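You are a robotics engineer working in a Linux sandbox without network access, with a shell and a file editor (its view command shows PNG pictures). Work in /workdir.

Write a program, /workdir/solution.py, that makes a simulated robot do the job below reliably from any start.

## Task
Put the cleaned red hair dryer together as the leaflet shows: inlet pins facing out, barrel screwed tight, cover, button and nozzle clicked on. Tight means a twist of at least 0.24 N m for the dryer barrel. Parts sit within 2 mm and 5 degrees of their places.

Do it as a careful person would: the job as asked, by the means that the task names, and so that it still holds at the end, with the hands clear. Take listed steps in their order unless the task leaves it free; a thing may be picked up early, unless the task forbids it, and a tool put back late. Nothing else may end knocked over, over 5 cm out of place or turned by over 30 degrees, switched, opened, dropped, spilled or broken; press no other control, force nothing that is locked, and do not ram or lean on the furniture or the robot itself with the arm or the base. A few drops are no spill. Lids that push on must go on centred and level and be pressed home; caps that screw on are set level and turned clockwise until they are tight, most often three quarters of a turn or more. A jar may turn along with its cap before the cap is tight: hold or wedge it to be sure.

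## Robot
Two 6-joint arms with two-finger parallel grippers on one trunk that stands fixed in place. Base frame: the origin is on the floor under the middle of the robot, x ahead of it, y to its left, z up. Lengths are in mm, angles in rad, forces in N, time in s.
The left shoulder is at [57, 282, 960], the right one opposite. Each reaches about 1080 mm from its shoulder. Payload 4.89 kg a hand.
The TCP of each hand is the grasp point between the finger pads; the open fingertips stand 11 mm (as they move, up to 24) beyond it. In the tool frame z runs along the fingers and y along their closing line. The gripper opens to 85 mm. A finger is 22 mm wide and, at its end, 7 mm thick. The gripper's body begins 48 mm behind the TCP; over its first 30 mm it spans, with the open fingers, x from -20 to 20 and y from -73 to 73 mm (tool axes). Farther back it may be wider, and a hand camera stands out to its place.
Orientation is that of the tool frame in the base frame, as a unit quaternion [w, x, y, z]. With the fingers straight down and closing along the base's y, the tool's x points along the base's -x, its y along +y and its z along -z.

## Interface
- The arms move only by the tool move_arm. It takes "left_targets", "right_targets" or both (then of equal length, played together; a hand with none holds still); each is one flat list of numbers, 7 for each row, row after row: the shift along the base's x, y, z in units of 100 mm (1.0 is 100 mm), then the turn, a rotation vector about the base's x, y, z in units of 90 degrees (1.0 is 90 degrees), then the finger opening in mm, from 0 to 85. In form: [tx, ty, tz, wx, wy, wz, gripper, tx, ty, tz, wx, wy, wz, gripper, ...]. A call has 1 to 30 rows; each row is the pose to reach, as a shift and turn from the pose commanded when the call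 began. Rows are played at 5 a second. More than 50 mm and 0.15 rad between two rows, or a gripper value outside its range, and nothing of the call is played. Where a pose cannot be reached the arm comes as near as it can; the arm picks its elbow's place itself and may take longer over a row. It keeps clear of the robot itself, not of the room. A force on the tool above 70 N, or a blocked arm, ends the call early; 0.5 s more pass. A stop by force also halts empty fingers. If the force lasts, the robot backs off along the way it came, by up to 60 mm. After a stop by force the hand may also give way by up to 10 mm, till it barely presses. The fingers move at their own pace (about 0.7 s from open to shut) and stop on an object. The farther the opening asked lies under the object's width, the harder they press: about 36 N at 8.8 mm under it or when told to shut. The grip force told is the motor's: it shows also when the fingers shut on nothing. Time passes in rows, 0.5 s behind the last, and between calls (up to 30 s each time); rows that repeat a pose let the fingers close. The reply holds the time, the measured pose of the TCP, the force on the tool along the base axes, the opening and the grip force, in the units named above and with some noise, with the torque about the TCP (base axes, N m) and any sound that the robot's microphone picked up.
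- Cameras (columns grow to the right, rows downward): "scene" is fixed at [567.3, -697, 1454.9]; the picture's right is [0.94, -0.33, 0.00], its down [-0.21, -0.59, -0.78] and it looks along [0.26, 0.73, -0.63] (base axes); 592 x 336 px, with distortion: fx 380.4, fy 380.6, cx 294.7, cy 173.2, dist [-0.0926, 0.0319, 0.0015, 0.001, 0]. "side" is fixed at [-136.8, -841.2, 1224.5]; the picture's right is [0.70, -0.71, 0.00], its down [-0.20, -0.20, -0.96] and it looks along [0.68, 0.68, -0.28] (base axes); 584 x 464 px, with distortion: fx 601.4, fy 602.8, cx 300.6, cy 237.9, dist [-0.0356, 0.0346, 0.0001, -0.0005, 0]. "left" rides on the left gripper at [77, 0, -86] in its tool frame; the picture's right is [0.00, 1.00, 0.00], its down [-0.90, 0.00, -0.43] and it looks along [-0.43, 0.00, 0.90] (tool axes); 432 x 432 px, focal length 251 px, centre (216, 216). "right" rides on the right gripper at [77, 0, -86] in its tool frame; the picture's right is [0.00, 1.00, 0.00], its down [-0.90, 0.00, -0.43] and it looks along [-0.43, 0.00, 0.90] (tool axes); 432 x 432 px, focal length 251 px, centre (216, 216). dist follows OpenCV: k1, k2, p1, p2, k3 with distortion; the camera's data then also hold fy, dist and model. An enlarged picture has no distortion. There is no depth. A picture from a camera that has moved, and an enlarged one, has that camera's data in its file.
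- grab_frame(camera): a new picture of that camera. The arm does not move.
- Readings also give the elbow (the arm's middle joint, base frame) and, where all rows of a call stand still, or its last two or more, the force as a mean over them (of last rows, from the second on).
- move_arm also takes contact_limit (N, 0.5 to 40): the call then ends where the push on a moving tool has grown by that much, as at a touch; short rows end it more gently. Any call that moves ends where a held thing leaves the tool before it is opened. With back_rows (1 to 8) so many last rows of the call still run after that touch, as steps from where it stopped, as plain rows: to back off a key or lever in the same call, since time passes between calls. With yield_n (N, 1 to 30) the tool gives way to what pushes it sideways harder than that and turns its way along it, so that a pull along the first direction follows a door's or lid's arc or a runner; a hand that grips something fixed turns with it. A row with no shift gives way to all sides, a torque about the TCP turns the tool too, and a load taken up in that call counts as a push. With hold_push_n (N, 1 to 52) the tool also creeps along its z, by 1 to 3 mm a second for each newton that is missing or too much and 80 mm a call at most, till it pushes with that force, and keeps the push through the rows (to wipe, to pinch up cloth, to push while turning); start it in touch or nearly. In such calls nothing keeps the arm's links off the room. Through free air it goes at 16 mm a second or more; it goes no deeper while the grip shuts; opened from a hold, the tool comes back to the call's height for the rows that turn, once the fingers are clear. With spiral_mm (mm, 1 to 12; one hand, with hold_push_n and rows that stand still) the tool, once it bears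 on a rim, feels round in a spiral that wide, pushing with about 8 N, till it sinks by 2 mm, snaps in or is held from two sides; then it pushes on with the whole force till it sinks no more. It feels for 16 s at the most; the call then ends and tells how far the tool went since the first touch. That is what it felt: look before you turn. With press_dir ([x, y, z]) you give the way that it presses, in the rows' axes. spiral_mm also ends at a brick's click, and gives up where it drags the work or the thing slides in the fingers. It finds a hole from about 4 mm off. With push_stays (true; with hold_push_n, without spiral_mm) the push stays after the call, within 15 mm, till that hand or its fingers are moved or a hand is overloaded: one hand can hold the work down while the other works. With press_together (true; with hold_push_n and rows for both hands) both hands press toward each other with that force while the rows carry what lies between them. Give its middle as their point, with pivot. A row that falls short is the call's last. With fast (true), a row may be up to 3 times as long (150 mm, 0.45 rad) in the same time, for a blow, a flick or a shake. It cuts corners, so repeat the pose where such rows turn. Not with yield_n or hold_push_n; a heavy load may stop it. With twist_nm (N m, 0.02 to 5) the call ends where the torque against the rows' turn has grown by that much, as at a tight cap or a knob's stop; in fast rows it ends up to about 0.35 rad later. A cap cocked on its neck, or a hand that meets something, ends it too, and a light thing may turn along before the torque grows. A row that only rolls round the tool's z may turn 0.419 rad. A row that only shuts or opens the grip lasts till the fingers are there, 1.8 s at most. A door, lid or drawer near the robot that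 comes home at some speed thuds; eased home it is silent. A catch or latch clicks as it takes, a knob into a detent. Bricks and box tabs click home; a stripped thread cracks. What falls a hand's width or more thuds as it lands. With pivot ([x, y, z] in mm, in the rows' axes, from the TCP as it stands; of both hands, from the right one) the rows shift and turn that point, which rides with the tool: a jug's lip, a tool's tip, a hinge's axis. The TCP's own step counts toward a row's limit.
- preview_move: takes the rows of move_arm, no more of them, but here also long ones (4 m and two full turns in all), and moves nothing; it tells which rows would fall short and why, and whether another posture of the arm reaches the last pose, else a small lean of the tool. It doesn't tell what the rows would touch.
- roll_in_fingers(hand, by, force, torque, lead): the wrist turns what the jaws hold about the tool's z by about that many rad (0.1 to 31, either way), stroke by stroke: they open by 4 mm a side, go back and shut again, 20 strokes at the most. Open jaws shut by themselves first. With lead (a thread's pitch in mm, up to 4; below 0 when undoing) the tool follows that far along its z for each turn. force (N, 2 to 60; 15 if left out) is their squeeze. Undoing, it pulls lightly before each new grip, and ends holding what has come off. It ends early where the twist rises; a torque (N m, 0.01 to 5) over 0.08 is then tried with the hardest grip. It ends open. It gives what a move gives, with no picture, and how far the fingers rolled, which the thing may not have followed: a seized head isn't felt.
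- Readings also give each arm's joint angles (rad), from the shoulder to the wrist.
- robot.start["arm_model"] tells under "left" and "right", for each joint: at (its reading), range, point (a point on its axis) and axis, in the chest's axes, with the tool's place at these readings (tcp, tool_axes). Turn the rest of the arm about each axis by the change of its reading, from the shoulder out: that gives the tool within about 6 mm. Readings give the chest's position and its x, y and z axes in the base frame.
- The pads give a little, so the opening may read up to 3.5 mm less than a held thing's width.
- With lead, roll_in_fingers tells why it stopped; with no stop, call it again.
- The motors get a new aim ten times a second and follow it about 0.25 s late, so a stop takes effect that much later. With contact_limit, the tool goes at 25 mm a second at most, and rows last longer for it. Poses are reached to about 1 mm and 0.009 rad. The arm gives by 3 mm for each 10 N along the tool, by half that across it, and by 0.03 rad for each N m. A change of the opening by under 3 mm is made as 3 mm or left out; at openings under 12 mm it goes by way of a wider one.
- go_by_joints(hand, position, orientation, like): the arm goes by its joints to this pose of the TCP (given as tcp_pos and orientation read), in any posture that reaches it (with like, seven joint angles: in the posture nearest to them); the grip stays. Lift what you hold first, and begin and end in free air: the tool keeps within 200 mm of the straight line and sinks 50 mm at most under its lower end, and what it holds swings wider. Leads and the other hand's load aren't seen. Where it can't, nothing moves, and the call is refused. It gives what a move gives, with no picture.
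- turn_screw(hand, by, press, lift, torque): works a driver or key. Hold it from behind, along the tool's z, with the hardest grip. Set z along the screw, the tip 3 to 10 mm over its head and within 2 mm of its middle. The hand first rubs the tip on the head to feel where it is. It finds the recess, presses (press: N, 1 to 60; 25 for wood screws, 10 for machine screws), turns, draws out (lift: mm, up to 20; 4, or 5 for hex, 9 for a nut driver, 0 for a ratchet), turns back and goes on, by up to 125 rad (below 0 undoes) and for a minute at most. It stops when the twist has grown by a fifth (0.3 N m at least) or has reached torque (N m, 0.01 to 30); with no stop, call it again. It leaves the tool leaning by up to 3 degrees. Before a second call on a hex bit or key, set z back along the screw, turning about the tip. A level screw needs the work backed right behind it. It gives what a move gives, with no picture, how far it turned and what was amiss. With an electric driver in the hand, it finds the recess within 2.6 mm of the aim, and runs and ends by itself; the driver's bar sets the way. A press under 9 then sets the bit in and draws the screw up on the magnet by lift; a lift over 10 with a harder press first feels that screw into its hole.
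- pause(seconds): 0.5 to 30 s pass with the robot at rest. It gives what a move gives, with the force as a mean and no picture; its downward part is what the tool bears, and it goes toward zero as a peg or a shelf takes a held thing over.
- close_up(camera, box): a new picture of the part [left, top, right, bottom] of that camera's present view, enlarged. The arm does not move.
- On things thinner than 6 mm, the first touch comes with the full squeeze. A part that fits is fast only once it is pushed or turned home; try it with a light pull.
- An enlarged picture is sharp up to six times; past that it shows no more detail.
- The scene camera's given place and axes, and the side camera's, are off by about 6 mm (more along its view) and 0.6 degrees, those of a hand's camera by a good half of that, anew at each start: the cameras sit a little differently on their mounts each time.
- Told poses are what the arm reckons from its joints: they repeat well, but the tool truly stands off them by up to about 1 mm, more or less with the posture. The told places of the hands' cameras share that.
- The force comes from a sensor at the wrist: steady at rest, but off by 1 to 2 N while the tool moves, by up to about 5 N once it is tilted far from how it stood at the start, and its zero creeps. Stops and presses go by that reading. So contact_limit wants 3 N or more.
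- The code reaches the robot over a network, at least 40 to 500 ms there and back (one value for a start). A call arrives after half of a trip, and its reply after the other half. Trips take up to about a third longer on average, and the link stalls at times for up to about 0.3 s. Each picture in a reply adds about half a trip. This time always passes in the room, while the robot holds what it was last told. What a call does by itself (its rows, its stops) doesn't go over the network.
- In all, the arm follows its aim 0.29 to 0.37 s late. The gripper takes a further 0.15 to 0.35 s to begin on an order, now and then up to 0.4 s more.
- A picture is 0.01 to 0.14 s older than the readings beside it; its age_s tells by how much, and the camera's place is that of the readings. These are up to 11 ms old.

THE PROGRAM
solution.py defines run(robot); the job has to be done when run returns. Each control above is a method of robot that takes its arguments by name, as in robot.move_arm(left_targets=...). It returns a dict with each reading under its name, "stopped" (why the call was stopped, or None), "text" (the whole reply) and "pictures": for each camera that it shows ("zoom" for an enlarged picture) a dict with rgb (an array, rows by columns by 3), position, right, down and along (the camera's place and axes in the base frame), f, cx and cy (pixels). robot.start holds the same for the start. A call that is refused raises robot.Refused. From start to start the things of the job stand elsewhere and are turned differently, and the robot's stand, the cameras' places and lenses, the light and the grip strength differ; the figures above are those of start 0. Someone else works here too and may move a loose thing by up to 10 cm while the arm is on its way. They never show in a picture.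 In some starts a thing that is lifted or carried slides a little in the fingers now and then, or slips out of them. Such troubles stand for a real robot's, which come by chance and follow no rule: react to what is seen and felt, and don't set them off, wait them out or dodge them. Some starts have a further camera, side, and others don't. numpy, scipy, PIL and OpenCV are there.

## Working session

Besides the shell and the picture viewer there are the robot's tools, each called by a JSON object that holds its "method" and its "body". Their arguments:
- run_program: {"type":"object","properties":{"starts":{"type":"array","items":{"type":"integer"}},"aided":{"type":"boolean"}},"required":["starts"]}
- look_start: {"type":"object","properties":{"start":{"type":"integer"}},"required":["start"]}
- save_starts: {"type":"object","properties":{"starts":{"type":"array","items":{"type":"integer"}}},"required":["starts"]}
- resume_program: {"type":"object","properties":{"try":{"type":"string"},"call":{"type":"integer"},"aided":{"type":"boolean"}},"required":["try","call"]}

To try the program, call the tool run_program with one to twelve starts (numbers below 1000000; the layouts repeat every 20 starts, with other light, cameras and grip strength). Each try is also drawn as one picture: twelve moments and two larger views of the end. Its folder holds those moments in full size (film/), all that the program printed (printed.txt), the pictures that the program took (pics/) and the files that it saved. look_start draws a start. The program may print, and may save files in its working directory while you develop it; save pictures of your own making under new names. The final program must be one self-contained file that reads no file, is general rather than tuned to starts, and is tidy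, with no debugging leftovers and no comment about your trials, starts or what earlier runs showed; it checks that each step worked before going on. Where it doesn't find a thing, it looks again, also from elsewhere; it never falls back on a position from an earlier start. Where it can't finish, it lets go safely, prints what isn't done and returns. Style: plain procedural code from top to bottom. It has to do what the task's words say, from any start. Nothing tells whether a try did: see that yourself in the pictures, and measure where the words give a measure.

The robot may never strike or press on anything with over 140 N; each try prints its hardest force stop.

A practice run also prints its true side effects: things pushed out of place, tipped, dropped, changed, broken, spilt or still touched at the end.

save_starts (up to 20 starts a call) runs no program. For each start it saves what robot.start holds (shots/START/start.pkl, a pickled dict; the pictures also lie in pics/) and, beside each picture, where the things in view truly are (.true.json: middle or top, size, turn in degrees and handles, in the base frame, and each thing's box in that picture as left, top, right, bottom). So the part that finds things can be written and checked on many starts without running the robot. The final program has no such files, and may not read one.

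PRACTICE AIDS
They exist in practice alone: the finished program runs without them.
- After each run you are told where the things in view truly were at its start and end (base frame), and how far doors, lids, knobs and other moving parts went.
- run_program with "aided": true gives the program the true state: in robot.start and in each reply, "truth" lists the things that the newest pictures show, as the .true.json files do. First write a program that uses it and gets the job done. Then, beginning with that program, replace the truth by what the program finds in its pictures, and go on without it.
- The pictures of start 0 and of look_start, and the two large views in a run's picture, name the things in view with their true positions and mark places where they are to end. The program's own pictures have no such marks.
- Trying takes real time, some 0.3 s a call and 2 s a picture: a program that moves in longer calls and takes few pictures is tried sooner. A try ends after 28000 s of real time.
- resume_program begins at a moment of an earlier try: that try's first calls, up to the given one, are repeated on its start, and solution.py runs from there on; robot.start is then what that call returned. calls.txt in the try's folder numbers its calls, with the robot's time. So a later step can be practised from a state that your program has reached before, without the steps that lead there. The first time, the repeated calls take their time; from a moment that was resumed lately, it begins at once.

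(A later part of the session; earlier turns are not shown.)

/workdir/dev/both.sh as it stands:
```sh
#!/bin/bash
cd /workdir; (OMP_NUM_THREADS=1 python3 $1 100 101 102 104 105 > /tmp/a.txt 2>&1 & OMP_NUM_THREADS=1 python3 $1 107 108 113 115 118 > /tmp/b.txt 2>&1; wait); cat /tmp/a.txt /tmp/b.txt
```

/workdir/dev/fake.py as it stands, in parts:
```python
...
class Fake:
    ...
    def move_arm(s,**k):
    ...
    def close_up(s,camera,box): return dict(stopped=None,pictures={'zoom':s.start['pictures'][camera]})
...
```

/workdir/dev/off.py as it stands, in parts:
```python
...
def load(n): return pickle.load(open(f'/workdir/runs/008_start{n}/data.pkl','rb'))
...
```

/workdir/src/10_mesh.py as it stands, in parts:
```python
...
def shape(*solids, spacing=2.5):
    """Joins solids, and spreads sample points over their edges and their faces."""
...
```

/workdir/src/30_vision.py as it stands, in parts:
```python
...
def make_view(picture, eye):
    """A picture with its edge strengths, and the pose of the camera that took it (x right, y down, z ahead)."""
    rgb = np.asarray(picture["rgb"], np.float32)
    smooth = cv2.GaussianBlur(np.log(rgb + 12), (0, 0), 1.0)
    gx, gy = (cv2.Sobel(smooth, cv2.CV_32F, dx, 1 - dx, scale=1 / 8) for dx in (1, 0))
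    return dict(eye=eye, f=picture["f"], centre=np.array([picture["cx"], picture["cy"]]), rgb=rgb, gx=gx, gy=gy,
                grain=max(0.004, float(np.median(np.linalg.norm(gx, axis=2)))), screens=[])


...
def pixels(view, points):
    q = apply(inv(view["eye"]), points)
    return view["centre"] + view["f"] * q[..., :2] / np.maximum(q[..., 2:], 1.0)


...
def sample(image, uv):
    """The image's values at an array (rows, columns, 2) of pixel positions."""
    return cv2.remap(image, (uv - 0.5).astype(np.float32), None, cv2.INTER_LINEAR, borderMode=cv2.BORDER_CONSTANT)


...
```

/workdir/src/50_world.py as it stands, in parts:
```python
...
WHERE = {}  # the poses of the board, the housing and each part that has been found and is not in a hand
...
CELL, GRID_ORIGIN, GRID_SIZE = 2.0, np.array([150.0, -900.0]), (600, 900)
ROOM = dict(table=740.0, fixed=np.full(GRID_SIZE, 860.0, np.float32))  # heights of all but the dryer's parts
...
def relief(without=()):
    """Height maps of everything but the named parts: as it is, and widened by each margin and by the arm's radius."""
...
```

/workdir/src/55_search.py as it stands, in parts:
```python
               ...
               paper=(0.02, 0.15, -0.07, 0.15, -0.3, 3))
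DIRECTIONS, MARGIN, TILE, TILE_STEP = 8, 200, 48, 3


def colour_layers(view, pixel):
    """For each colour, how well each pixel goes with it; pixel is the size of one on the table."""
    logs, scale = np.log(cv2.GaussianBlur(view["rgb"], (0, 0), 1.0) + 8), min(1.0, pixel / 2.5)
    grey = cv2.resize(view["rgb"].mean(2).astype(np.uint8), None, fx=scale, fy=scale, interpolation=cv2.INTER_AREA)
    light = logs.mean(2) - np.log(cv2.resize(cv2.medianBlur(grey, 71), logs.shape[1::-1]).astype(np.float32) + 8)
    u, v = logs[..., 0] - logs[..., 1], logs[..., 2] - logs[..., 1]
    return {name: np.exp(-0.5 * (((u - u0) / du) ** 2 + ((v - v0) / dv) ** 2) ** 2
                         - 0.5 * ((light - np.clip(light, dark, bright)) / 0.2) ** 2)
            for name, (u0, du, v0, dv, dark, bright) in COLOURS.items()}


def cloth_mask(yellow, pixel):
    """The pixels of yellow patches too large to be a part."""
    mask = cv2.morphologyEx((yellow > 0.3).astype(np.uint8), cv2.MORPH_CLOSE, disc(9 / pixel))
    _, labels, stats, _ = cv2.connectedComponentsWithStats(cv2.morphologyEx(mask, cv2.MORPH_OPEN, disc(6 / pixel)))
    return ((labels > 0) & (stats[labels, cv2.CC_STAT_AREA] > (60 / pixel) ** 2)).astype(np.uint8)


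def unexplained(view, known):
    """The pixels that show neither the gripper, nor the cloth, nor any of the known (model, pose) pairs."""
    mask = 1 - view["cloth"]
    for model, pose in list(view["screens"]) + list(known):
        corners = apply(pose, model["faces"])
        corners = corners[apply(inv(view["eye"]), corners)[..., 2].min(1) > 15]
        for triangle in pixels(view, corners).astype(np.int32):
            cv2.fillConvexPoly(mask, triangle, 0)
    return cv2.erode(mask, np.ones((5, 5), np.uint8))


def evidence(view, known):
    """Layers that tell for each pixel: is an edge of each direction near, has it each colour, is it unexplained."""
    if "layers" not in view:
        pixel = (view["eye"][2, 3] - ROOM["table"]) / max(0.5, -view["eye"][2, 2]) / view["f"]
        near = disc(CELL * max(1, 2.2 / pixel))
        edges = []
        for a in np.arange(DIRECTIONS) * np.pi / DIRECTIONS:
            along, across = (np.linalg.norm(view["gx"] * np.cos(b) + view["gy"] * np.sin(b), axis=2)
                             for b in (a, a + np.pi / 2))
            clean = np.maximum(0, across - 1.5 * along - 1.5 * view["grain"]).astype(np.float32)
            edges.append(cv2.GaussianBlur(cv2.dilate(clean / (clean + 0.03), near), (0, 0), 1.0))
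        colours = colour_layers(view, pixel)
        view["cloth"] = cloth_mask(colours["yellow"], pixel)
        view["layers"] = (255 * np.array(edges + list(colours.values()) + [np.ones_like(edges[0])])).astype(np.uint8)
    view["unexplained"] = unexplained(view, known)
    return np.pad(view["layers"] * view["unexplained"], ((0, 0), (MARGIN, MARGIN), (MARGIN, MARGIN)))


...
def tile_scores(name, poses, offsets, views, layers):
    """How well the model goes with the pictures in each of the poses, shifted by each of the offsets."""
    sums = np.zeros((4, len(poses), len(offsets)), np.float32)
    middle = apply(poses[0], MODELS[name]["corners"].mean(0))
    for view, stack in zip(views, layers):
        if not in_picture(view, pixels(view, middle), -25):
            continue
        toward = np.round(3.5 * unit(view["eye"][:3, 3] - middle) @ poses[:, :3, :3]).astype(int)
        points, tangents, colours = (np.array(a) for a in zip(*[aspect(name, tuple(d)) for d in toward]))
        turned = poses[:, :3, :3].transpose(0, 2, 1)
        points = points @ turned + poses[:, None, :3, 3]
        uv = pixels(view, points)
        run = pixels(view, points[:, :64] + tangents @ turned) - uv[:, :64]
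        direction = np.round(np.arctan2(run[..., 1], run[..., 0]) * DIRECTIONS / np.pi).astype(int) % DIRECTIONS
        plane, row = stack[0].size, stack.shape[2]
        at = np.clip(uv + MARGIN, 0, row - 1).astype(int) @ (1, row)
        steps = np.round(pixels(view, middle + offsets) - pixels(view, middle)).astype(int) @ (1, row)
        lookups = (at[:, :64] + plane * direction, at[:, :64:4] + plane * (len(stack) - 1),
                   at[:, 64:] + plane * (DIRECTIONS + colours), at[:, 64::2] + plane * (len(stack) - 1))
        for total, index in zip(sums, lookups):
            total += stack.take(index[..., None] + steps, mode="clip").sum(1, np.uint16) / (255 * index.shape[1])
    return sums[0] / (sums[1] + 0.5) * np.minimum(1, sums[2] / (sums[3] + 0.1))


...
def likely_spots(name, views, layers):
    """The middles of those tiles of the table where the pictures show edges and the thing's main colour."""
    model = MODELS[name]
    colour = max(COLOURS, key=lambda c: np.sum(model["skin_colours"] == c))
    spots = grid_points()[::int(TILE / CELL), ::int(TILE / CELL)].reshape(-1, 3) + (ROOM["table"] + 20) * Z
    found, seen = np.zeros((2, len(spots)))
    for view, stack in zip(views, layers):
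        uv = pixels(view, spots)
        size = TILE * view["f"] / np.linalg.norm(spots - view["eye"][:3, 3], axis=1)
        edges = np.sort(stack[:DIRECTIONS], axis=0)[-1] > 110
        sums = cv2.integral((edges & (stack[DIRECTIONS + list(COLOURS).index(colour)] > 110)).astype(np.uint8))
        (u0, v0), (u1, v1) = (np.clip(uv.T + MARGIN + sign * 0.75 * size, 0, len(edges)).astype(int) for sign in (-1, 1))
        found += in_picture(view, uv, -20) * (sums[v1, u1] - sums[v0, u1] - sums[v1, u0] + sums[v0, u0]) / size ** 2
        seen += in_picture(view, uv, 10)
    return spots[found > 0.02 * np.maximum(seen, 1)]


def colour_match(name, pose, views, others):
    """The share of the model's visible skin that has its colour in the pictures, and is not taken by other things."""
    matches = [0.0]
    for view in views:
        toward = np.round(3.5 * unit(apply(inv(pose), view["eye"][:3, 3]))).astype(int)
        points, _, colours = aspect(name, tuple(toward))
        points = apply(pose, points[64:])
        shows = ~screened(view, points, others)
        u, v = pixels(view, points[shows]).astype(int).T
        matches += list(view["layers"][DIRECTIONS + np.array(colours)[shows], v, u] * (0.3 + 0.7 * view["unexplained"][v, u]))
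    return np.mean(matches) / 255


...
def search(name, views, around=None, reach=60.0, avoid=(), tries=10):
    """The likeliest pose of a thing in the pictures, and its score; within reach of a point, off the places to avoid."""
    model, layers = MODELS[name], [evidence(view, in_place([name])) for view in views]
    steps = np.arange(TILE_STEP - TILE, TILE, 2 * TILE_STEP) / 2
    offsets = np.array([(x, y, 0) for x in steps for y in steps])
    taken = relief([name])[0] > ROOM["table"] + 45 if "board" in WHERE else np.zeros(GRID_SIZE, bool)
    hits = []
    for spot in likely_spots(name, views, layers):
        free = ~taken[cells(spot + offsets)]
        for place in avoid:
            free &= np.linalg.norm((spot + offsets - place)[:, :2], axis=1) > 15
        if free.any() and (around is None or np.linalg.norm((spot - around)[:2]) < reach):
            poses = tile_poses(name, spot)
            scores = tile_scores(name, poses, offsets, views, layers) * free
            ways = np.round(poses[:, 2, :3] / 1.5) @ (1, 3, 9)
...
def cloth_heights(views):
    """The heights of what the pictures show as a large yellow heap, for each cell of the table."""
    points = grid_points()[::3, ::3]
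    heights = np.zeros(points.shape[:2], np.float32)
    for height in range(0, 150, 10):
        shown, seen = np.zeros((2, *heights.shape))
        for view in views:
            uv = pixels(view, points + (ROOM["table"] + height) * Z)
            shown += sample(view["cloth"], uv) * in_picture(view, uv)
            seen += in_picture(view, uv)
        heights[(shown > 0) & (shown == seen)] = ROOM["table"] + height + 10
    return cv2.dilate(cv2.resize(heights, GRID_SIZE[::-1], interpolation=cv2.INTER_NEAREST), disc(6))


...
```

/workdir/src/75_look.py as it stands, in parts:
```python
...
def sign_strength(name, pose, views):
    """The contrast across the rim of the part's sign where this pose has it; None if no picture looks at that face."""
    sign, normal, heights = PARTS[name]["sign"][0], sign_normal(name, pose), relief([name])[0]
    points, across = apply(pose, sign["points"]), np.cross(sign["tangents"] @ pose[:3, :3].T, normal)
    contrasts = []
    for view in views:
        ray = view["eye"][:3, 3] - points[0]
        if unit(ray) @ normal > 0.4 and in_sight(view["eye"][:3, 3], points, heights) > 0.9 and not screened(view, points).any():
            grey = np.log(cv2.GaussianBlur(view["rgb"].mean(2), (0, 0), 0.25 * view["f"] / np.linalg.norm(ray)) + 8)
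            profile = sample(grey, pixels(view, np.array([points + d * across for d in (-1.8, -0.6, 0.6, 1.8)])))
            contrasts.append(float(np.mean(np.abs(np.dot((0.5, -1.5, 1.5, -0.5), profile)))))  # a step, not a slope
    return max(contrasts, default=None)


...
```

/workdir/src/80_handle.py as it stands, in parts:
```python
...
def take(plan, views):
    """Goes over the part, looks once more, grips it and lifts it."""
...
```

View /workdir/pics/m.png

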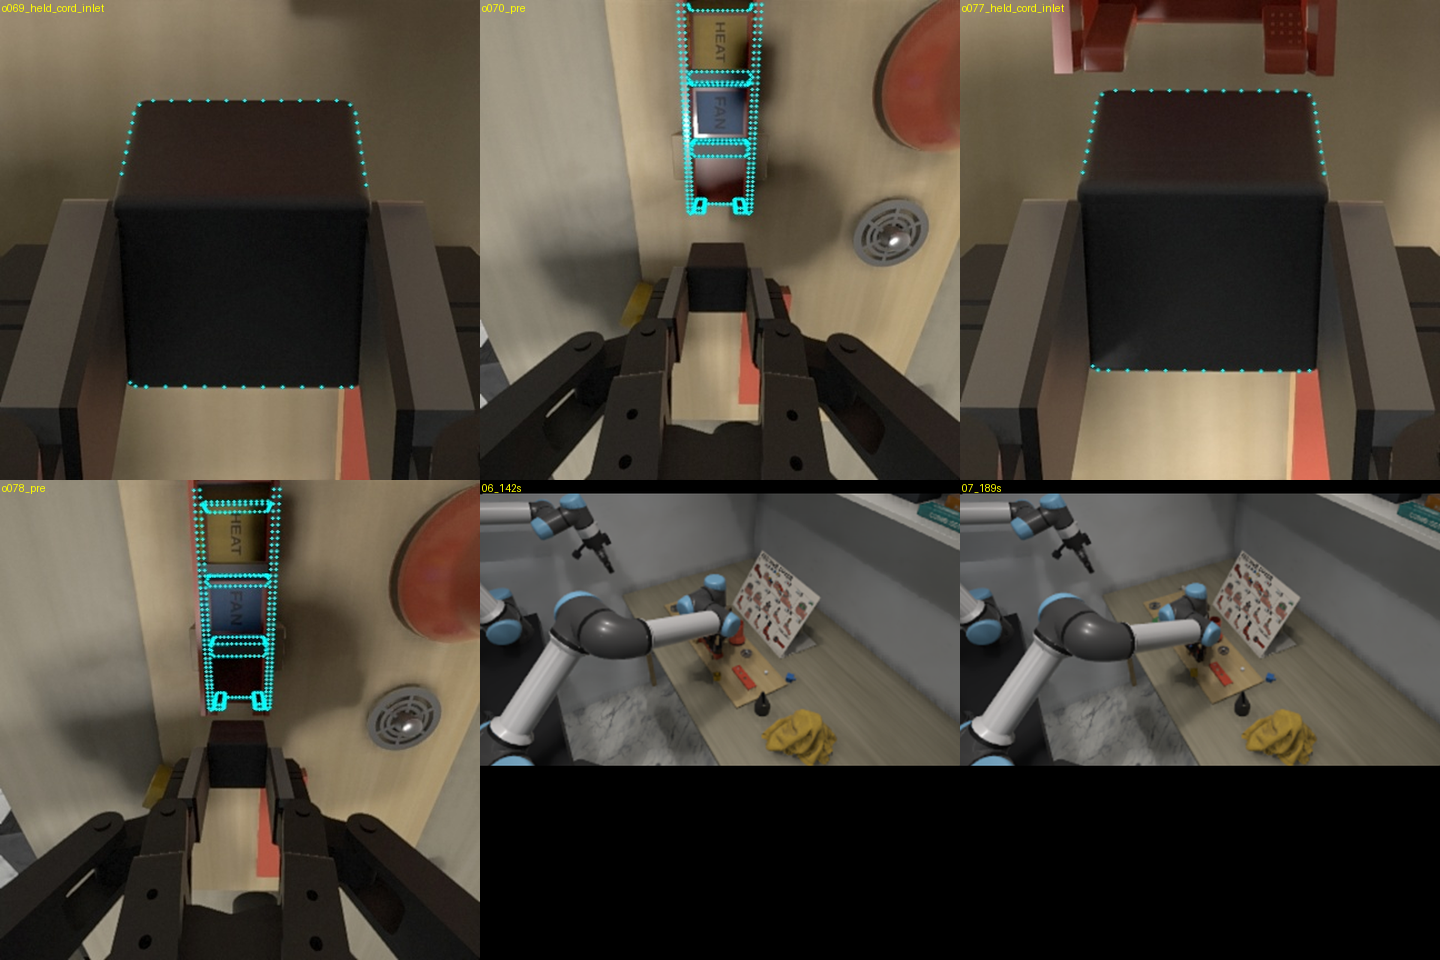

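```bash
cd /workdir
cat > solution.py <<'E'
import numpy as np
def show(tag,r):
    print('--',tag,r.get('stopped'),r['right_tcp_pos'],r['right_ft_force'],r['right_wrist_torque'],r['right_width'])
    for t in r.get('truth',[]):
        if any(k in str(t.get('name')) for k in ('housing','inlet','board','motor')): print('   ',{k:v for k,v in t.items() if k not in ('box','size')})
def run(robot):
    show('start',robot.start)
    r=robot.grab_frame(camera='right'); show('frame',r)
    r=robot.move_arm(right_targets=[0,0,0,0,0,0,19]*3,hold_push_n=15,press_dir=[0,0,-1],spiral_mm=3); show('spiral',r); print(r['text'][-500:])
    r=robot.move_arm(right_targets=sum([[0,0,0.08*k,0,0,0,19] for k in range(1,5)],[])); show('up',r)
    r=robot.close_up(camera='scene',box=[280,120,400,240]); show('up',r)
E
```

```text
(no output)
```

{"method": "resume_program", "body": {"try": "runs/020_start146", "call": 72, "aided": true}}

```text
start 146: the program crashed; ended at 146 s after 1 calls; force stops 0; side effects: td inlet is still touched; picture: runs/021_start146/film.png
truly, at the start (base frame, mm): lint filter middle [743.0, 197.0, 759.0], turned 0.0 degrees; hair guard middle [773.0, 320.0, 757.0], turned -150.0 degrees; fan wheel middle [965.0, 388.0, 758.0], turned -142.0 degrees; dryer motor middle [905.0, 230.0, 770.0], turned -90.0 degrees; heater coil middle [955.0, 133.0, 785.0], turned -170.0 degrees; heat sleeve middle [913.0, 72.0, 787.0], turned -90.0 degrees; front grille middle [905.0, -112.0, 762.0], turned -90.0 degrees; heat switch middle [735.0, -171.0, 770.0], turned -117.0 degrees; fan switch middle [987.0, -308.0, 752.0], turned 128.0 degrees; cord inlet middle [688.0, -307.0, 753.0], turned -9.0 degrees; dryer barrel middle [913.0, -20.0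, 803.0], turned -90.0 degrees; dryer nozzle middle [809.0, -371.0, 773.0], turned -120.0 degrees; handle cover middle [825.0, -220.0, 761.0], turned -90.0 degrees; cool button middle [915.0, -240.0, 758.0], turned -72.0 degrees; dryer housing middle [790.0, 11.0, 781.0], turned -90.0 degrees
truly, at the end (base frame, mm): lint filter middle [743.0, 197.0, 759.0], turned 0.0 degrees; hair guard middle [773.0, 320.0, 757.0], turned -150.0 degrees; fan wheel middle [965.0, 388.0, 758.0], turned -142.0 degrees; dryer motor middle [905.0, 230.0, 770.0], turned -90.0 degrees; heater coil middle [955.0, 133.0, 785.0], turned -170.0 degrees; heat sleeve middle [913.0, 72.0, 787.0], turned -90.0 degrees; front grille middle [905.0, -112.0, 762.0], turned -90.0 degrees; heat switch middle [735.0, -171.0, 770.0], turned -117.0 degrees; fan switch middle [987.0, -308.0, 752.0], turned 128.0 degrees; cord inlet middle [790.0, -71.0, 778.0], turned -90.0 degrees; dryer barrel middle [913.0, -20.0, 803.0], turned -90.0 degrees; dryer nozzle middle [809.0, -371.0, 773.0], turned -120.0 degrees; handle cover middle [825.0, -220.0, 761.0], turned -90.0 degrees; cool button middle [915.0, -240.0, 758.0], turned -72.0 degrees; dryer housing middle [790.0, 12.0, 781.0], turned -90.0 degrees; dryer board middle [845.0, 25.0, 759.0], turned -90.0 degrees
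-- start stopped in row 9 (right hand): the force on the tool changed by as much as was asked; the commanded pose now lies on the row's line, as far along as the tool got [790.6, -71.1, 810.1] [-0.1, -0.3, 0.8] [-0.04, 0.08, 0.02] 28.0
    {'name': 'dryer motor', 'centre': [905.0, 230.0, 770.0], 'yaw': -90.0, 'tilt': 0, 'foot_top_z': [752.0, 789.0]}
    {'name': 'cord inlet', 'centre': [790.0, -71.0, 778.0], 'yaw': -90.0, 'tilt': 3, 'foot_top_z': [764.0, 791.0]}
    {'name': 'dryer housing', 'centre': [790.0, 12.0, 781.0], 'yaw': -90.0, 'tilt': 0, 'foot_top_z': [752.0, 810.0]}
    {'name': 'dryer board', 'centre': [845.0, 25.0, 759.0], 'yaw': -90.0, 'tilt': 0, 'foot_top_z': [740.0, 778.0]}
Traceback (most recent call last):
  File "solution.py", line 8, in run
    r=robot.grab_frame(camera='right'); show('frame',r)
                                        ~~~~^^^^^^^^^^^
  File "solution.py", line 3, in show
    print('--',tag,r.get('stopped'),r['right_tcp_pos'],r['right_ft_force'],r['right_wrist_torque'],r['right_width'])
                                    ~^^^^^^^^^^^^^^^^^
KeyError: 'right_tcp_pos'
```

{"method": "save_starts", "body": {"starts": [151]}}

```text
shots/151: start.pkl, pics/000_scene.true.json, pics/000_right.true.json, pics/000_left.true.json, pics/000_side.true.json
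```

```bash
cd /workdir; grep -h "left the tool\|slipped\|no longer\|not where\|met some\|did not close\|swung\|stopped:" runs/020_start1{45,50,55}/printed.txt | cut -c1-140; python3 - <<'E'
import pickle,glob,numpy as np
for n in list(range(20))+[151]:
    try: s=pickle.load(open(f'shots/{n}/start.pkl','rb'))
    except Exception as e: print(n,e); continue
    print(n,s['left_tcp_pos'],np.round(s['left_orientation'],2),s['right_tcp_pos'],np.round(s['right_orientation'],2),s['chest position'] if 'chest position' in s else '')
E
```

```text
the cool button is not where it was
the heat switch is no longer under the fingers
0 [549.0, 274.9, 1051.0] [0. 0. 1. 0.] [516.6, -218.3, 1096.3] [0. 0. 1. 0.] [-0.1, 0.1, 960.0]
1 [664.1, 278.0, 1021.1] [0. 0. 1. 0.] [673.0, -227.3, 1012.8] [0. 0. 1. 0.] [0.1, -0.1, 959.9]
2 [542.9, 139.9, 1107.1] [0. 0. 1. 0.] [590.3, -350.7, 1025.9] [0. 0. 1. 0.] [0.0, 0.0, 960.0]
3 [591.0, 170.2, 1021.4] [-0.  0.  1.  0.] [523.8, -199.6, 1110.9] [0. 0. 1. 0.] [-0.1, 0.3, 960.0]
4 [552.2, 304.1, 1080.2] [ 0.  0.  1. -0.] [567.0, -229.6, 1003.2] [0. 0. 1. 0.] [0.0, 0.2, 959.8]
5 [696.1, 398.4, 1020.5] [0. 0. 1. 0.] [538.2, -155.8, 1105.0] [0. 0. 1. 0.] [0.1, -0.0, 960.1]
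6 [665.6, 191.1, 1040.3] [0. 0. 1. 0.] [638.1, -327.5, 1023.8] [0. 0. 1. 0.] [0.0, 0.1, 960.0]
7 [586.7, 211.3, 1057.3] [0. 0. 1. 0.] [667.8, -319.8, 1073.2] [0. 0. 1. 0.] [0.1, 0.1, 960.1]
8 [594.5, 281.0, 1042.1] [0. 0. 1. 0.] [536.4, -163.6, 1074.8] [0. 0. 1. 0.] [-0.1, 0.1, 959.8]
9 [658.1, 194.8, 1054.3] [0. 0. 1. 0.] [603.9, -222.8, 1061.1] [0. 0. 1. 0.] [-0.0, 0.1, 960.1]
10 [522.6, 203.7, 1111.5] [0. 0. 1. 0.] [526.5, -192.6, 1050.9] [0. 0. 1. 0.] [-0.0, -0.1, 959.8]
11 [508.4, 236.1, 1104.8] [0. 0. 1. 0.] [534.2, -169.5, 1109.8] [0. 0. 1. 0.] [0.1, -0.2, 960.0]
12 [679.3, 343.6, 1077.5] [ 0. -0.  1. -0.] [517.8, -214.5, 1076.7] [0. 0. 1. 0.] [0.1, 0.1, 960.0]
13 [611.3, 234.3, 1103.8] [-0.  0.  1.  0.] [637.5, -378.9, 1041.6] [ 0.  0.  1. -0.] [0.1, 0.0, 960.0]
14 [606.9, 388.9, 1023.8] [0. 0. 1. 0.] [529.6, -182.4, 1108.4] [ 0. -0.  1.  0.] [0.1, 0.2, 959.9]
15 [596.9, 278.6, 1042.4] [0. 0. 1. 0.] [693.6, -303.9, 1025.3] [0. 0. 1. 0.] [-0.0, -0.1, 959.9]
16 [484.6, 282.6, 1100.7] [0. 0. 1. 0.] [543.0, -138.2, 1081.4] [0. 0. 1. 0.] [0.1, 0.0, 959.7]
17 [658.3, 371.0, 1092.9] [0. 0. 1. 0.] [658.0, -249.0, 1015.0] [0. 0. 1. 0.] [0.1, -0.0, 960.0]
18 [568.5, 239.2, 1067.6] [0. 0. 1. 0.] [565.3, -204.9, 1046.9] [-0. -0.  1. -0.] [0.0, -0.0, 960.1]
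19 [649.9, 252.5, 1053.2] [0. 0. 1. 0.] [599.8, -246.3, 1010.7] [0. 0. 1. 0.] [0.1, 0.1, 960.0]
151 [282.3, 545.2, 1038.9] [-0.  0.  1.  0.] [515.2, -220.8, 1065.9] [0. 0. 1. 0.] [0.1, -0.1, 959.9]
```

{"method": "save_starts", "body": {"starts": [200,201,202,203,204,205,206,207,208,209,210,211,212,213,214,215,216,217,218,219]}}

```text
shots/200: start.pkl, pics/000_scene.true.json, pics/000_right.true.json, pics/000_left.true.json, pics/000_side.true.json
shots/201: start.pkl, pics/000_scene.true.json, pics/000_right.true.json, pics/000_left.true.json, pics/000_side.true.json
shots/202: start.pkl, pics/000_scene.true.json, pics/000_right.true.json, pics/000_left.true.json, pics/000_side.true.json
shots/203: start.pkl, pics/000_scene.true.json, pics/000_right.true.json, pics/000_left.true.json, pics/000_side.true.json
shots/204: start.pkl, pics/000_scene.true.json, pics/000_right.true.json, pics/000_left.true.json, pics/000_side.true.json
shots/205: start.pkl, pics/000_scene.true.json, pics/000_right.true.json, pics/000_left.true.json, pics/000_side.true.json
shots/206: start.pkl, pics/000_scene.true.json, pics/000_right.true.json, pics/000_left.true.json, pics/000_side.true.json
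shots/207: start.pkl, pics/000_scene.true.json, pics/000_right.true.json, pics/000_left.true.json, pics/000_side.true.json
shots/208: start.pkl, pics/000_scene.true.json, pics/000_right.true.json, pics/000_left.true.json, pics/000_side.true.json
shots/209: start.pkl, pics/000_scene.true.json, pics/000_right.true.json, pics/000_left.true.json, pics/000_side.true.json
shots/210: start.pkl, pics/000_scene.true.json, pics/000_right.true.json, pics/000_left.true.json, pics/000_side.true.json
shots/211: start.pkl, pics/000_scene.true.json, pics/000_right.true.json, pics/000_left.true.json, pics/000_side.true.json
shots/212: start.pkl, pics/000_scene.true.json, pics/000_right.true.json, pics/000_left.true.json, pics/000_side.true.json
shots/213: start.pkl, pics/000_scene.true.json, pics/000_right.true.json, pics/000_left.true.json, pics/000_side.true.json
shots/214: start.pkl, pics/000_scene.true.json, pics/000_right.true.json, pics/000_left.true.json, pics/000_side.true.json
shots/215: start.pkl, pics/000_scene.true.json, pics/000_right.true.json, pics/000_left.true.json, pics/000_side.true.json
shots/216: start.pkl, pics/000_scene.true.json, pics/000_right.true.json, pics/000_left.true.json, pics/000_side.true.json
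shots/217: start.pkl, pics/000_scene.true.json, pics/000_right.true.json, pics/000_left.true.json, pics/000_side.true.json
shots/218: start.pkl, pics/000_scene.true.json, pics/000_right.true.json, pics/000_left.true.json, pics/000_side.true.json
shots/219: start.pkl, pics/000_scene.true.json, pics/000_right.true.json, pics/000_left.true.json, pics/000_side.true.json
```

```bash
cd /workdir; python3 - <<'E'
import pickle,glob,numpy as np
for n in range(200,220):
    try: s=pickle.load(open(f'shots/{n}/start.pkl','rb'))
    except Exception as e: print(n,e); continue
    print(n,np.round(s['left_tcp_pos']),np.round(s['left_orientation'],1),np.round(s['right_tcp_pos']),np.round(s['right_orientation'],1))
s=pickle.load(open(f'shots/151/start.pkl','rb')); print(s['left_joint angles'],s['left_elbow'])
E
for s in 145 150 155; do grep -n -B3 -A12 "not where it was\|no longer under" runs/020_start$s/printed.txt | cut -c1-150; done
```

```text
200 [ 664.  303. 1079.] [0. 0. 1. 0.] [ 540. -148. 1096.] [0. 0. 1. 0.]
201 [ 589.  254. 1054.] [0. 0. 1. 0.] [ 590. -207. 1072.] [0. 0. 1. 0.]
202 [ 647.  293. 1111.] [0. 0. 1. 0.] [ 579. -291. 1068.] [0. 0. 1. 0.]
203 [ 580.  276. 1034.] [0. 0. 1. 0.] [ 598. -260. 1010.] [ 0.  0.  1. -0.]
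204 [ 635.  329. 1094.] [-0.  0.  1.  0.] [ 643. -194. 1022.] [0. 0. 1. 0.]
205 [ 555.  264. 1086.] [0. 0. 1. 0.] [ 570. -194. 1030.] [0. 0. 1. 0.]
206 [ 504.  246. 1057.] [0. 0. 1. 0.] [ 612. -349. 1011.] [0. 0. 1. 0.]
207 [ 666.  304. 1038.] [-0.  0.  1.  0.] [ 675. -260. 1022.] [0. 0. 1. 0.]
208 [ 513.  227. 1025.] [0. 0. 1. 0.] [ 655. -220. 1077.] [0. 0. 1. 0.]
209 [ 592.  298. 1099.] [ 0. -0.  1. -0.] [ 606. -322. 1070.] [0. 0. 1. 0.]
210 [ 662.  323. 1033.] [0. 0. 1. 0.] [ 647. -232. 1099.] [0. 0. 1. 0.]
211 [ 604.  262. 1093.] [0. 0. 1. 0.] [ 667. -286. 1082.] [0. 0. 1. 0.]
212 [ 536.  258. 1106.] [0. 0. 1. 0.] [ 684. -240. 1019.] [0. 0. 1. 0.]
213 [ 618.  256. 1027.] [0. 0. 1. 0.] [ 500. -255. 1041.] [0. 0. 1. 0.]
214 [ 633.  304. 1079.] [0. 0. 1. 0.] [ 547. -123. 1048.] [0. 0. 1. 0.]
215 [ 585.  206. 1083.] [0. 0. 1. 0.] [ 631. -321. 1018.] [-0.  0.  1. -0.]
216 [ 561.  350. 1066.] [ 0.  0.  1. -0.] [ 526. -193. 1067.] [0. 0. 1. 0.]
217 [ 596.  224. 1062.] [0. 0. 1. 0.] [ 645. -288. 1038.] [0. 0. 1. 0.]
218 [ 590.  235. 1033.] [0. 0. 1. 0.] [ 538. -160. 1014.] [0. 0. 1. 0.]
219 [ 557.  273. 1090.] [0. 0. 1. 0.] [ 641. -240. 1100.] [0. 0. 1. 0.]
[-1.065, -0.702, 0.0, 2.281, 1.578, 1.571, -1.066] [-67.1, 175.9, 1283.9]
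109-220   559  touch 0 excess 1.07
110-220   559 == cool button
111-224   571  pose cool button [567.7 248.8 740.8] z[-0.01 -0.21  0.98] y-2.1 0.24
112:the cool button is not where it was
113-224   571 empty left False 85.3
114-226   576 == cool button
115-226   576  survey 0
116-257   609  search cool button [ 816.9 -308.9  740.4] z[-0.01  0.01  1.  ] y0.4 0.5
117-261   633  pose cool button [ 818.8 -308.6  739.6] z[0. 0. 1.] y3.1 0.59
118-261   633  sign [0. 0. 1.] 0.016
119-261   633  take cool button right w 14 open 28 tool [ 818.8 -308.6  767.2] z[-0. -0. -1.] y123.1 rest None cost 0.5
120-264   642   take sees [ 818.7 -308.4  739.6] z[-0. -0.  1.] y3.6 0.54
121-266   646   feel 4.0 short 0.2  F [0.8 0.8 1.5]
122-271   657  held [ 0.2 -0.  27.2] z[-0.01 -0.   -1.  ] y120.1 moved [ 0.3 -0.  -0.6] 0.5 sure 0.37 w 14.0
123-272   657  measure_base sees [790.6  20.8 782.3] z[0. 0. 1.] y-90.1 0.53
124-274   662  feel 4.0 short 5.1 [57.59  0.7  43.15] F [0.8 0.6 1.6]
59-130   322  pose heat switch [ 983.3 -168.5  753.6] z[0.95 0.32 0.  ] y108.7 0.73
60-130   322  take heat switch right w 24 open 38 tool [ 989.  -166.5  772.5] z[ 0.33  0.11 -0.94] y-161.2 rest 90 cost 17.0
61-133   337   take sees [ 983.3 -168.5  753.6] z[0.95 0.32 0.  ] y108.7 0.03
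62:the heat switch is no longer under the fingers
63-133   337 empty right False 37.4
64-135   343 == heat switch
65-139   352  pose heat switch [ 979.1 -116.8  753.7] z[0.95 0.31 0.  ] y107.8 0.71
66-139   352  take heat switch right w 24 open 38 tool [ 984.8 -114.9  772.6] z[ 0.33  0.1  -0.94] y-162.1 rest 90 cost 17.3
67-142   367   take sees [ 979.1 -116.9  754.2] z[0.95 0.31 0.  ] y107.8 0.7
68-144   373   feel 4.0 short 0.3  F [-0.5 -0.3  1.8]
69-146   378  stand down
70-147   378   held [12.3 -0.1 16.1] z[-0.94  0.    0.33] y89.9 moved [-0.3 -0.1  0.2] 0.8 sure 0.63 w 24.1
71-150   391   held [12.2 -0.  16.8] z[-0.95  0.    0.3 ] y89.9 moved [-0.1  0.   0.7] 1.4 sure 0.62 w 24.1
72-151   395   feel 4.0 short 4.5 [-33.45 -93.2    2.08] F [-0.3 -0.9  2.3]
73-153   400 == heat switch
74-158   417  pose heat switch [697.2 108.2 753.4] z[-0.65  0.76 -0.  ] y-139.7 0.8
```

```bash
cd /workdir; cp -r src /tmp/src_v1; cat >> dev/searchtest.py <<'E'
    import resource; print('  peak MB',resource.getrusage(resource.RUSAGE_SELF).ru_maxrss//1024) if n==int(sys.argv[1]) else None
E
OMP_NUM_THREADS=1 python3 dev/searchtest.py 104 | cut -c1-400
python3 - <<'E'
p='src/30_vision.py'; s=open(p).read()
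s=s.replace('''    rgb = np.asarray(picture["rgb"], np.float32)
    smooth = cv2.GaussianBlur(np.log(rgb + 12), (0, 0), 1.0)
''','''    rgb = np.asarray(picture["rgb"], np.uint8)
    smooth = cv2.GaussianBlur(np.log(rgb + np.float32(12)), (0, 0), 1.0)
''')
open(p,'w').write(s)
p='src/55_search.py'; s=open(p).read()
s=s.replace('''DIRECTIONS, MARGIN, TILE, TILE_STEP = 8, 200, 48, 3
''','''DIRECTIONS, MARGIN, TILE, TILE_STEP = 8, 100, 48, 3


def layer_pixels(view, points):
    """Where the points lie in a view's layers, which have half its size and a margin."""
    return pixels(view, points) / 2 + MARGIN
''')
s=s.replace('''    logs, scale = np.log(cv2.GaussianBlur(view["rgb"], (0, 0), 1.0) + 8), min(1.0, pixel / 2.5)
''','''    logs, scale = np.log(cv2.GaussianBlur(np.float32(view["rgb"]), (0, 0), 1.0)[::2, ::2] + 8), min(1.0, pixel / 2.5)
''')
s=s.replace('''        for triangle in pixels(view, corners).astype(np.int32):
            cv2.fillConvexPoly(mask, triangle, 0)
    return cv2.erode(mask, np.ones((5, 5), np.uint8))''','''        for triangle in (pixels(view, corners) / 2).astype(np.int32):
            cv2.fillConvexPoly(mask, triangle, 0)
    return cv2.erode(mask, np.ones((3, 3), np.uint8))''')
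s=s.replace('''(0, 0), 1.0))
        colours = colour_layers(view, pixel)
        view["cloth"] = cloth_mask(colours["yellow"], pixel)
''','''(0, 0), 1.0)[::2, ::2].copy())
        colours = colour_layers(view, pixel)
        view["cloth"] = cloth_mask(colours["yellow"], 2 * pixel)
''')
s=s.replace('''        uv = pixels(view, points)
        run = pixels(view, points[:, :64] + tangents @ turned) - uv[:, :64]
''','''        uv = layer_pixels(view, points)
        run = layer_pixels(view, points[:, :64] + tangents @ turned) - uv[:, :64]
''')
s=s.replace('''np.clip(uv + MARGIN, 0, row - 1).astype(int) @ (1, row)
        steps = np.round(pixels(view, middle + offsets) - pixels(view, middle))''','''np.clip(uv, 0, row - 1).astype(int) @ (1, row)
        steps = np.round(layer_pixels(view, middle + offsets) - layer_pixels(view, middle))''')
s=s.replace('''        size = TILE * view["f"] / np.linalg.norm(spots - view["eye"][:3, 3], axis=1)
        edges = np.sort(stack[:DIRECTIONS], axis=0)[-1] > 110
''','''        size = TILE * view["f"] / np.linalg.norm(spots - view["eye"][:3, 3], axis=1) / 2
        edges = stack[:DIRECTIONS].max(0) > 110
''')
s=s.replace("(np.clip(uv.T + MARGIN + sign * 0.75 * size, 0, len(edges)).astype(int) for sign in (-1, 1))","(np.clip(layer_pixels(view, spots).T + sign * 0.75 * size, 0, len(edges)).astype(int)\n                              for sign in (-1, 1))")
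s=s.replace("u, v = pixels(view, points[shows]).astype(int).T","u, v = pixels(view, points[shows]).astype(int).T // 2")
s=s.replace('''sample(view["cloth"], uv) *''','''sample(view["cloth"], uv / 2) *''')
s=s.replace('''    taken = relief([name])[0] > ROOM["table"] + 45 if "board" in WHERE else np.zeros(GRID_SIZE, bool)
''','''    taken = np.abs(relief([name])[0] - ROOM["table"]) > 45 if "board" in WHERE else np.zeros(GRID_SIZE, bool)
''')
open(p,'w').write(s)
p='src/75_look.py'; s=open(p).read()
s=s.replace('''cv2.GaussianBlur(view["rgb"].mean(2), (0, 0)''','''cv2.GaussianBlur(view["rgb"].mean(2, np.float32), (0, 0)''')
open(p,'w').write(s)
E
dev/both.sh dev/searchtest.py | cut -c1-400
```

```text
104: housing 0.46 | barrel 0.51 | cover 0.58 | filter 0.70 | switch 0.55 | switch 0.62 | nozzle 0.64 | motor 0.61 | coil 0.56 | sleeve 0.69 | guard 0.55 | wheel 0.53 | grille 0.60 | inlet 0.74 | button 0.35 **e5 a-65 t88 52s
  peak MB 659
100: housing 0.58 | barrel 0.46 | cover 0.75 | filter 0.72 | switch 0.51 | switch 0.62 | nozzle 0.64 | motor 0.55 | coil 0.49 | sleeve 0.66 | guard 0.59 | wheel 0.51 | grille 0.64 | inlet 0.76 | button 0.54 44s
  peak MB 402
101: housing 0.44 | barrel 0.48 | cover 0.64 | filter 0.71 | switch 0.48 **e5 a1 t0 | switch 0.50 | nozzle 0.55 | motor 0.57 | coil 0.45 | sleeve 0.63 | guard 0.44 **e6 a11 t0 | wheel 0.48 | grille 0.52 | inlet 0.57 | button 0.44 36s
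102: housing 0.44 | barrel 0.43 | cover 0.74 | filter 0.61 | switch 0.62 | switch 0.65 | nozzle 0.68 | motor 0.51 | coil 0.41 | sleeve 0.55 | guard 0.50 | wheel 0.49 | grille 0.55 | inlet 0.74 | button 0.55 35s
104: housing 0.45 | barrel 0.50 | cover 0.58 | filter 0.70 | switch 0.55 | switch 0.61 | nozzle 0.64 | motor 0.61 | coil 0.55 | sleeve 0.69 | guard 0.55 | wheel 0.54 | grille 0.59 | inlet 0.74 | button 0.34 **e5 a-65 t88 36s
105: housing 0.46 | barrel 0.53 | cover 0.43 | filter 0.66 | switch 0.51 | switch 0.56 | nozzle 0.65 | motor 0.58 | coil 0.50 | sleeve 0.73 | guard 0.67 | wheel 0.52 | grille 0.60 | inlet 0.64 | button 0.56 43s
107: housing 0.32 | barrel 0.51 | cover 0.65 | filter 0.71 | switch 0.52 | switch 0.48 | nozzle 0.66 | motor 0.58 | coil 0.49 | sleeve 0.65 | guard 0.50 | wheel 0.62 | grille 0.54 | inlet 0.69 | button 0.35 **e1 a-12 t90 49s
  peak MB 372
108: housing 0.54 | barrel 0.48 | cover 0.68 | filter 0.66 | switch 0.47 | switch 0.62 | nozzle 0.70 | motor 0.59 | coil 0.53 | sleeve 0.68 | guard 0.63 | wheel 0.60 | grille 0.59 | inlet 0.73 | button 0.52 39s
113: housing 0.42 | barrel 0.44 | cover 0.54 | filter 0.68 | switch 0.57 | switch 0.58 | nozzle 0.58 | motor 0.54 | coil 0.49 | sleeve 0.58 **e5 a1 t0 | guard 0.45 | wheel 0.57 | grille 0.57 | inlet 0.65 | button 0.48 39s
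115: housing 0.51 | barrel 0.51 | cover 0.74 | filter 0.65 | switch 0.57 | switch 0.52 | nozzle 0.72 | motor 0.59 | coil 0.52 | sleeve 0.69 | guard 0.57 | wheel 0.60 | grille 0.60 | inlet 0.79 | button 0.56 43s
118: housing 0.49 | barrel 0.50 | cover 0.62 | filter 0.67 | switch 0.64 | switch 0.36 | nozzle 0.62 | motor 0.57 | coil 0.51 | sleeve 0.68 | guard 0.66 | wheel 0.53 | grille 0.65 | inlet 0.70 | button 0.63 34s
```

```bash
cd /workdir; python3 - <<'E'
p='src/30_vision.py'; s=open(p).read()
s=s.replace('''    gx, gy = (cv2.Sobel(smooth, cv2.CV_32F, dx, 1 - dx, scale=1 / 8) for dx in (1, 0))
    return dict(eye=eye, f=picture["f"], centre=np.array([picture["cx"], picture["cy"]]), rgb=rgb, gx=gx, gy=gy,
                grain=max(0.004, float(np.median(np.linalg.norm(gx, axis=2)))), screens=[])
''','''    gx, gy = (cv2.Sobel(smooth, cv2.CV_32F, dx, 1 - dx, scale=1250).round().astype(np.int16) for dx in (1, 0))
    return dict(eye=eye, f=picture["f"], centre=np.array([picture["cx"], picture["cy"]]), rgb=rgb, gx=gx, gy=gy,
                grain=max(40.0, float(np.median(np.linalg.norm(gx[::2, ::2], axis=2)))), screens=[])
''')
s=s.replace('''    """A picture with its edge strengths, and the pose of the camera that took it (x right, y down, z ahead)."""''','''    """A picture with its slopes (in 0.01 % a pixel), and the pose of its camera (x right, y down, z ahead)."""''')
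open(p,'w').write(s)
p='src/55_search.py'; s=open(p).read()
s=s.replace('''        for a in np.arange(DIRECTIONS) * np.pi / DIRECTIONS:
            along, across = (np.linalg.norm(view["gx"] * np.cos(b) + view["gy"] * np.sin(b), axis=2)
                             for b in (a, a + np.pi / 2))
            clean = np.maximum(0, across - 1.5 * along - 1.5 * view["grain"]).astype(np.float32)
            edges.append(cv2.GaussianBlur(cv2.dilate(clean / (clean + 0.03), near), (0, 0), 1.0)[::2, ::2].copy())
''','''        for a in np.arange(DIRECTIONS) * np.pi / DIRECTIONS:
            slopes = (cv2.addWeighted(view["gx"], np.cos(b), view["gy"], np.sin(b), 0, dtype=cv2.CV_32F)
                      for b in (a, a + np.pi / 2))
            along, across = (np.sqrt(np.einsum("ijk,ijk->ij", slope, slope)) for slope in slopes)
            clean = np.maximum(0, across - 1.5 * along - 1.5 * view["grain"])
            edges.append(cv2.GaussianBlur(cv2.dilate(clean / (clean + 300), near), (0, 0), 1.0)[::2, ::2].copy())
''')
s=s.replace('''            total += stack.take(index[..., None] + steps, mode="clip").sum(1, np.uint16) / (255 * index.shape[1])
''','''            for k in range(0, len(poses), 100):
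                values = stack.take(index[k:k + 100, :, None] + steps, mode="clip")
                total[k:k + 100] += values.sum(1, np.uint16) / (255 * index.shape[1])
''')
open(p,'w').write(s)
E
OMP_NUM_THREADS=1 python3 /tmp/mem.py; dev/both.sh dev/searchtest.py | cut -c1-400 | sed 's/ | [a-z]* 0\.[4-9][0-9]//g'
```

```text
np cv 42 42 shared 26
scipy 77 77 shared 41
import 103 102 shared 43
views 224 224 shared 45
housing 239 228 shared 48
room 300 260 shared 48
dryer barrel 300 280 shared 48
handle cover 300 280 shared 48
lint filter 300 280 shared 48
fan switch 300 280 shared 48
grasps 300 293 shared 48
100: housing 0.57 38s
  peak MB 297
101: housing 0.44 **e5 a1 t0 **e6 a11 t0 34s
102: housing 0.44 32s
104: housing 0.45 | button 0.34 **e5 a-65 t88 35s
105: housing 0.46 39s
107: housing 0.32 | button 0.35 **e1 a-12 t90 44s
  peak MB 301
108: housing 0.54 35s
113: housing 0.42 36s
115: housing 0.51 41s
118: housing 0.50 | switch 0.36 36s
```

```bash
cd /workdir; cat > dev/stats.py <<'E'
import re,sys,collections,glob
ex=collections.defaultdict(list); fe=collections.defaultdict(list); he=collections.defaultdict(list); mb=collections.defaultdict(list)
for f in sys.argv[1:]:
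    name=None; fit=False
    for l in open(f):
        m=re.search(r'== (.*)',l)
        if m: name=m[1]; fit=False
        m=re.search(r'measure_base sees .* ([\d.]+)$',l)
        if m: fit=True; mb[name].append(m[1])
        m=re.search(r'touch (\d+)\S* excess (\S+)',l)
        if m: ex[name].append((f'{m[1]}:' if m[1]!='0' else '')+m[2])
        m=re.search(r'feel 4.0 short \S+ \[\s*(\S+)\s+(\S+)\s+(\S+)\s*\]',l)
        if m and fit: fe[name].append(m[3])
        m=re.search(r'sure (\S+) w',l)
        if m and fit is False: he[name].append(m[1])
for n in ex: print(n,'| excess',*ex[n],'| touch',*fe[n],'| held min',min(he[n]),'base min',min(mb[n]))
E
python3 dev/stats.py runs/019_start120/printed.txt runs/020_start1{44,45,50,55}/printed.txt; for s in 145 150 155; do echo $s; grep " take .* rest [0-9]" runs/020_start$s/printed.txt | cut -c1-140; done
```

```text
cord inlet | excess -0.56 -0.41 -0.32 -0.22 -0.1 | touch 12.49 12.42 12.14 12.23 12.87 | held min 0.54 base min 0.49
fan switch | excess -0.05 0.91 -0.16 0.2 -0.42 | touch 12.87 13.29 12.88 13.03 12.05 | held min 0.49 base min 0.39
heat switch | excess -0.02 0.19 0.3 -0.2 -0.41 | touch 12.33 13.1 12.43 13.09 11.75 | held min 0.56 base min 0.5
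handle cover | excess 0.68 0.76 1.07 0.7 0.85 | touch 32.44 32.39 32.1 32.93 32.57 | held min 0.55 base min 0.51
cool button | excess 2.08 45:0.88 2.96 45:1.66 52:1.66 0.37 0.8 0.85 | touch 43.34 43.62 43.15 43.14 43.32 | held min 0.21 base min 0.09
lint filter | excess 25:0.51 25:0.37 25:0.56 25:-0.02 | touch 37.95 53.85 55.3 54.2 | held min 0.67 base min 0.59
hair guard | excess 0.73 0.47 0.33 0.48 | touch 20.29 20.07 19.75 19.68 | held min 0.61 base min 0.55
fan wheel | excess 0.24 0.41 0.2 -0.01 | touch 30.21 30.45 30.43 30.05 | held min 0.51 base min 0.58
dryer motor | excess -0.77 -0.43 -0.95 -0.74 | touch 52.61 52.93 52.08 52.67 | held min 0.62 base min 0.59
heater coil | excess -0.57 -0.13 -0.75 -0.24 | touch 59.85 60.09 60.17 59.69 | held min 0.53 base min 0.68
heat sleeve | excess -0.07 0.37 -0.55 0.16 | touch 60.28 60.26 59.68 60.09 | held min 0.63 base min 0.7
dryer barrel | excess 0.02 0.34 -0.4 0.44 | touch 53.32 53.88 90.49 90.97 | held min 0.5 base min 0.58
front grille | excess -0.28 -0.16 -0.7 0.54 | touch 143.93 143.92 143.5 145. | held min 0.48 base min 0.56
dryer nozzle | excess -0.18 4.64 45:0.24 -0.2 0.44 | touch 146.31 148.32 145.36 146.46 | held min 0.58 base min 0.65
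145
 62   120  take cord inlet right w 28 open 42 tool [ 895.3 -288.9  774.6] z[-0.11 -0.32 -0.94] y-108.9 rest 90 cost 20.1
 84   188  take cord inlet left w 28 open 42 tool [688.9  41.1 770.2] z[-0.47 -0.17 -0.87] y-159.5 rest 0 cost 3.9
156   391  take heat switch right w 24 open 38 tool [ 941.  -127.8  784.8] z[ 0.16  0.08 -0.98] y-153.5 rest 0 cost 0.7
313   750  take hair guard left w 15 open 29 tool [810.7 437.5 779.7] z[ 0.02  0.05 -1.  ] y-92.8 rest 0 cost 1.8
353   854  take fan wheel left w 15 open 29 tool [932.6 441.6 785.4] z[ 0.02  0.04 -1.  ] y-93.6 rest 0 cost 1.2
458  1089  take dryer barrel left w 54 open 68 tool [917.4  39.  787.4] z[ 0.21 -0.07 -0.98] y179.2 rest 98 cost 16.7
477  1143  take dryer barrel left w 54 open 68 tool [863.8 244.3 785.3] z[ 0.57 -0.48 -0.67] y147.0 rest 0 cost 3.5
524  1313  take front grille right w 14 open 28 tool [901.6 -64.  787.5] z[ 0.17  0.03 -0.98] y-170.4 rest 0 cost 0.8
565  1412  take dryer nozzle right w 66 open 80 tool [ 998. -201.  801.] z[ 0.33 -0.08 -0.94] y166.7 rest 0 cost 1.6
150
164   417  take cool button right w 14 open 28 tool [ 931.8 -131.4  779.2] z[ 0.17  0.04 -0.98] y-168.1 rest 0 cost 0.1
256   661  take fan wheel left w 15 open 29 tool [969.  490.8 784.6] z[ 0.14 -0.05 -0.99] y-148.5 rest 0 cost 1.4
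318   816  take heater coil left w 38 open 52 tool [943.9 209.6 798.1] z[ 0.17 -0.   -0.98] y179.1 rest 0 cost 0.7
379   973  take dryer barrel right w 54 open 68 tool [869.9  77.9 785.6] z[ 0.44  0.13 -0.89] y-165.2 rest 0 cost 3.8
428  1180  take front grille right w 14 open 28 tool [901.9 -13.7 787.3] z[ 0.16  0.06 -0.98] y-160.5 rest 0 cost 1.1
469  1289  take dryer nozzle right w 56.4 open 70.4 tool [ 824.9 -276.4  771. ] z[-0.06 -0.16 -0.98] y69.0 rest 0 cost 0.9
155
 87   200  take fan switch right w 24 open 38 tool [ 865.4 -372.9  773.2] z[ 0.   -0.17 -0.98] y90.8 rest 0 cost 0.8
130   322  take heat switch right w 24 open 38 tool [ 989.  -166.5  772.5] z[ 0.33  0.11 -0.94] y-161.2 rest 90 cost 17.0
139   352  take heat switch right w 24 open 38 tool [ 984.8 -114.9  772.6] z[ 0.33  0.1  -0.94] y-162.1 rest 90 cost 17.3
158   417  take heat switch left w 24 open 38 tool [680.4 128.1 768.7] z[ 0.42 -0.49 -0.76] y130.3 rest 0 cost 3.2
206   562  take handle cover right w 36 open 41.0 tool [ 992.1 -228.7  773. ] z[ 0.12  0.16 -0.98] y-95.9 rest 0 cost 8.0
397  1057  take heat sleeve left w 43.6 open 57.6 tool [911.5  72.8 813.2] z[ 0.15 -0.08 -0.98] y151.7 rest 0 cost 0.3
440  1166  take dryer barrel right w 54 open 68 tool [890.7 -59.6 785.4] z[-0.11  0.73 -0.67] y90.5 rest 0 cost 3.8
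```

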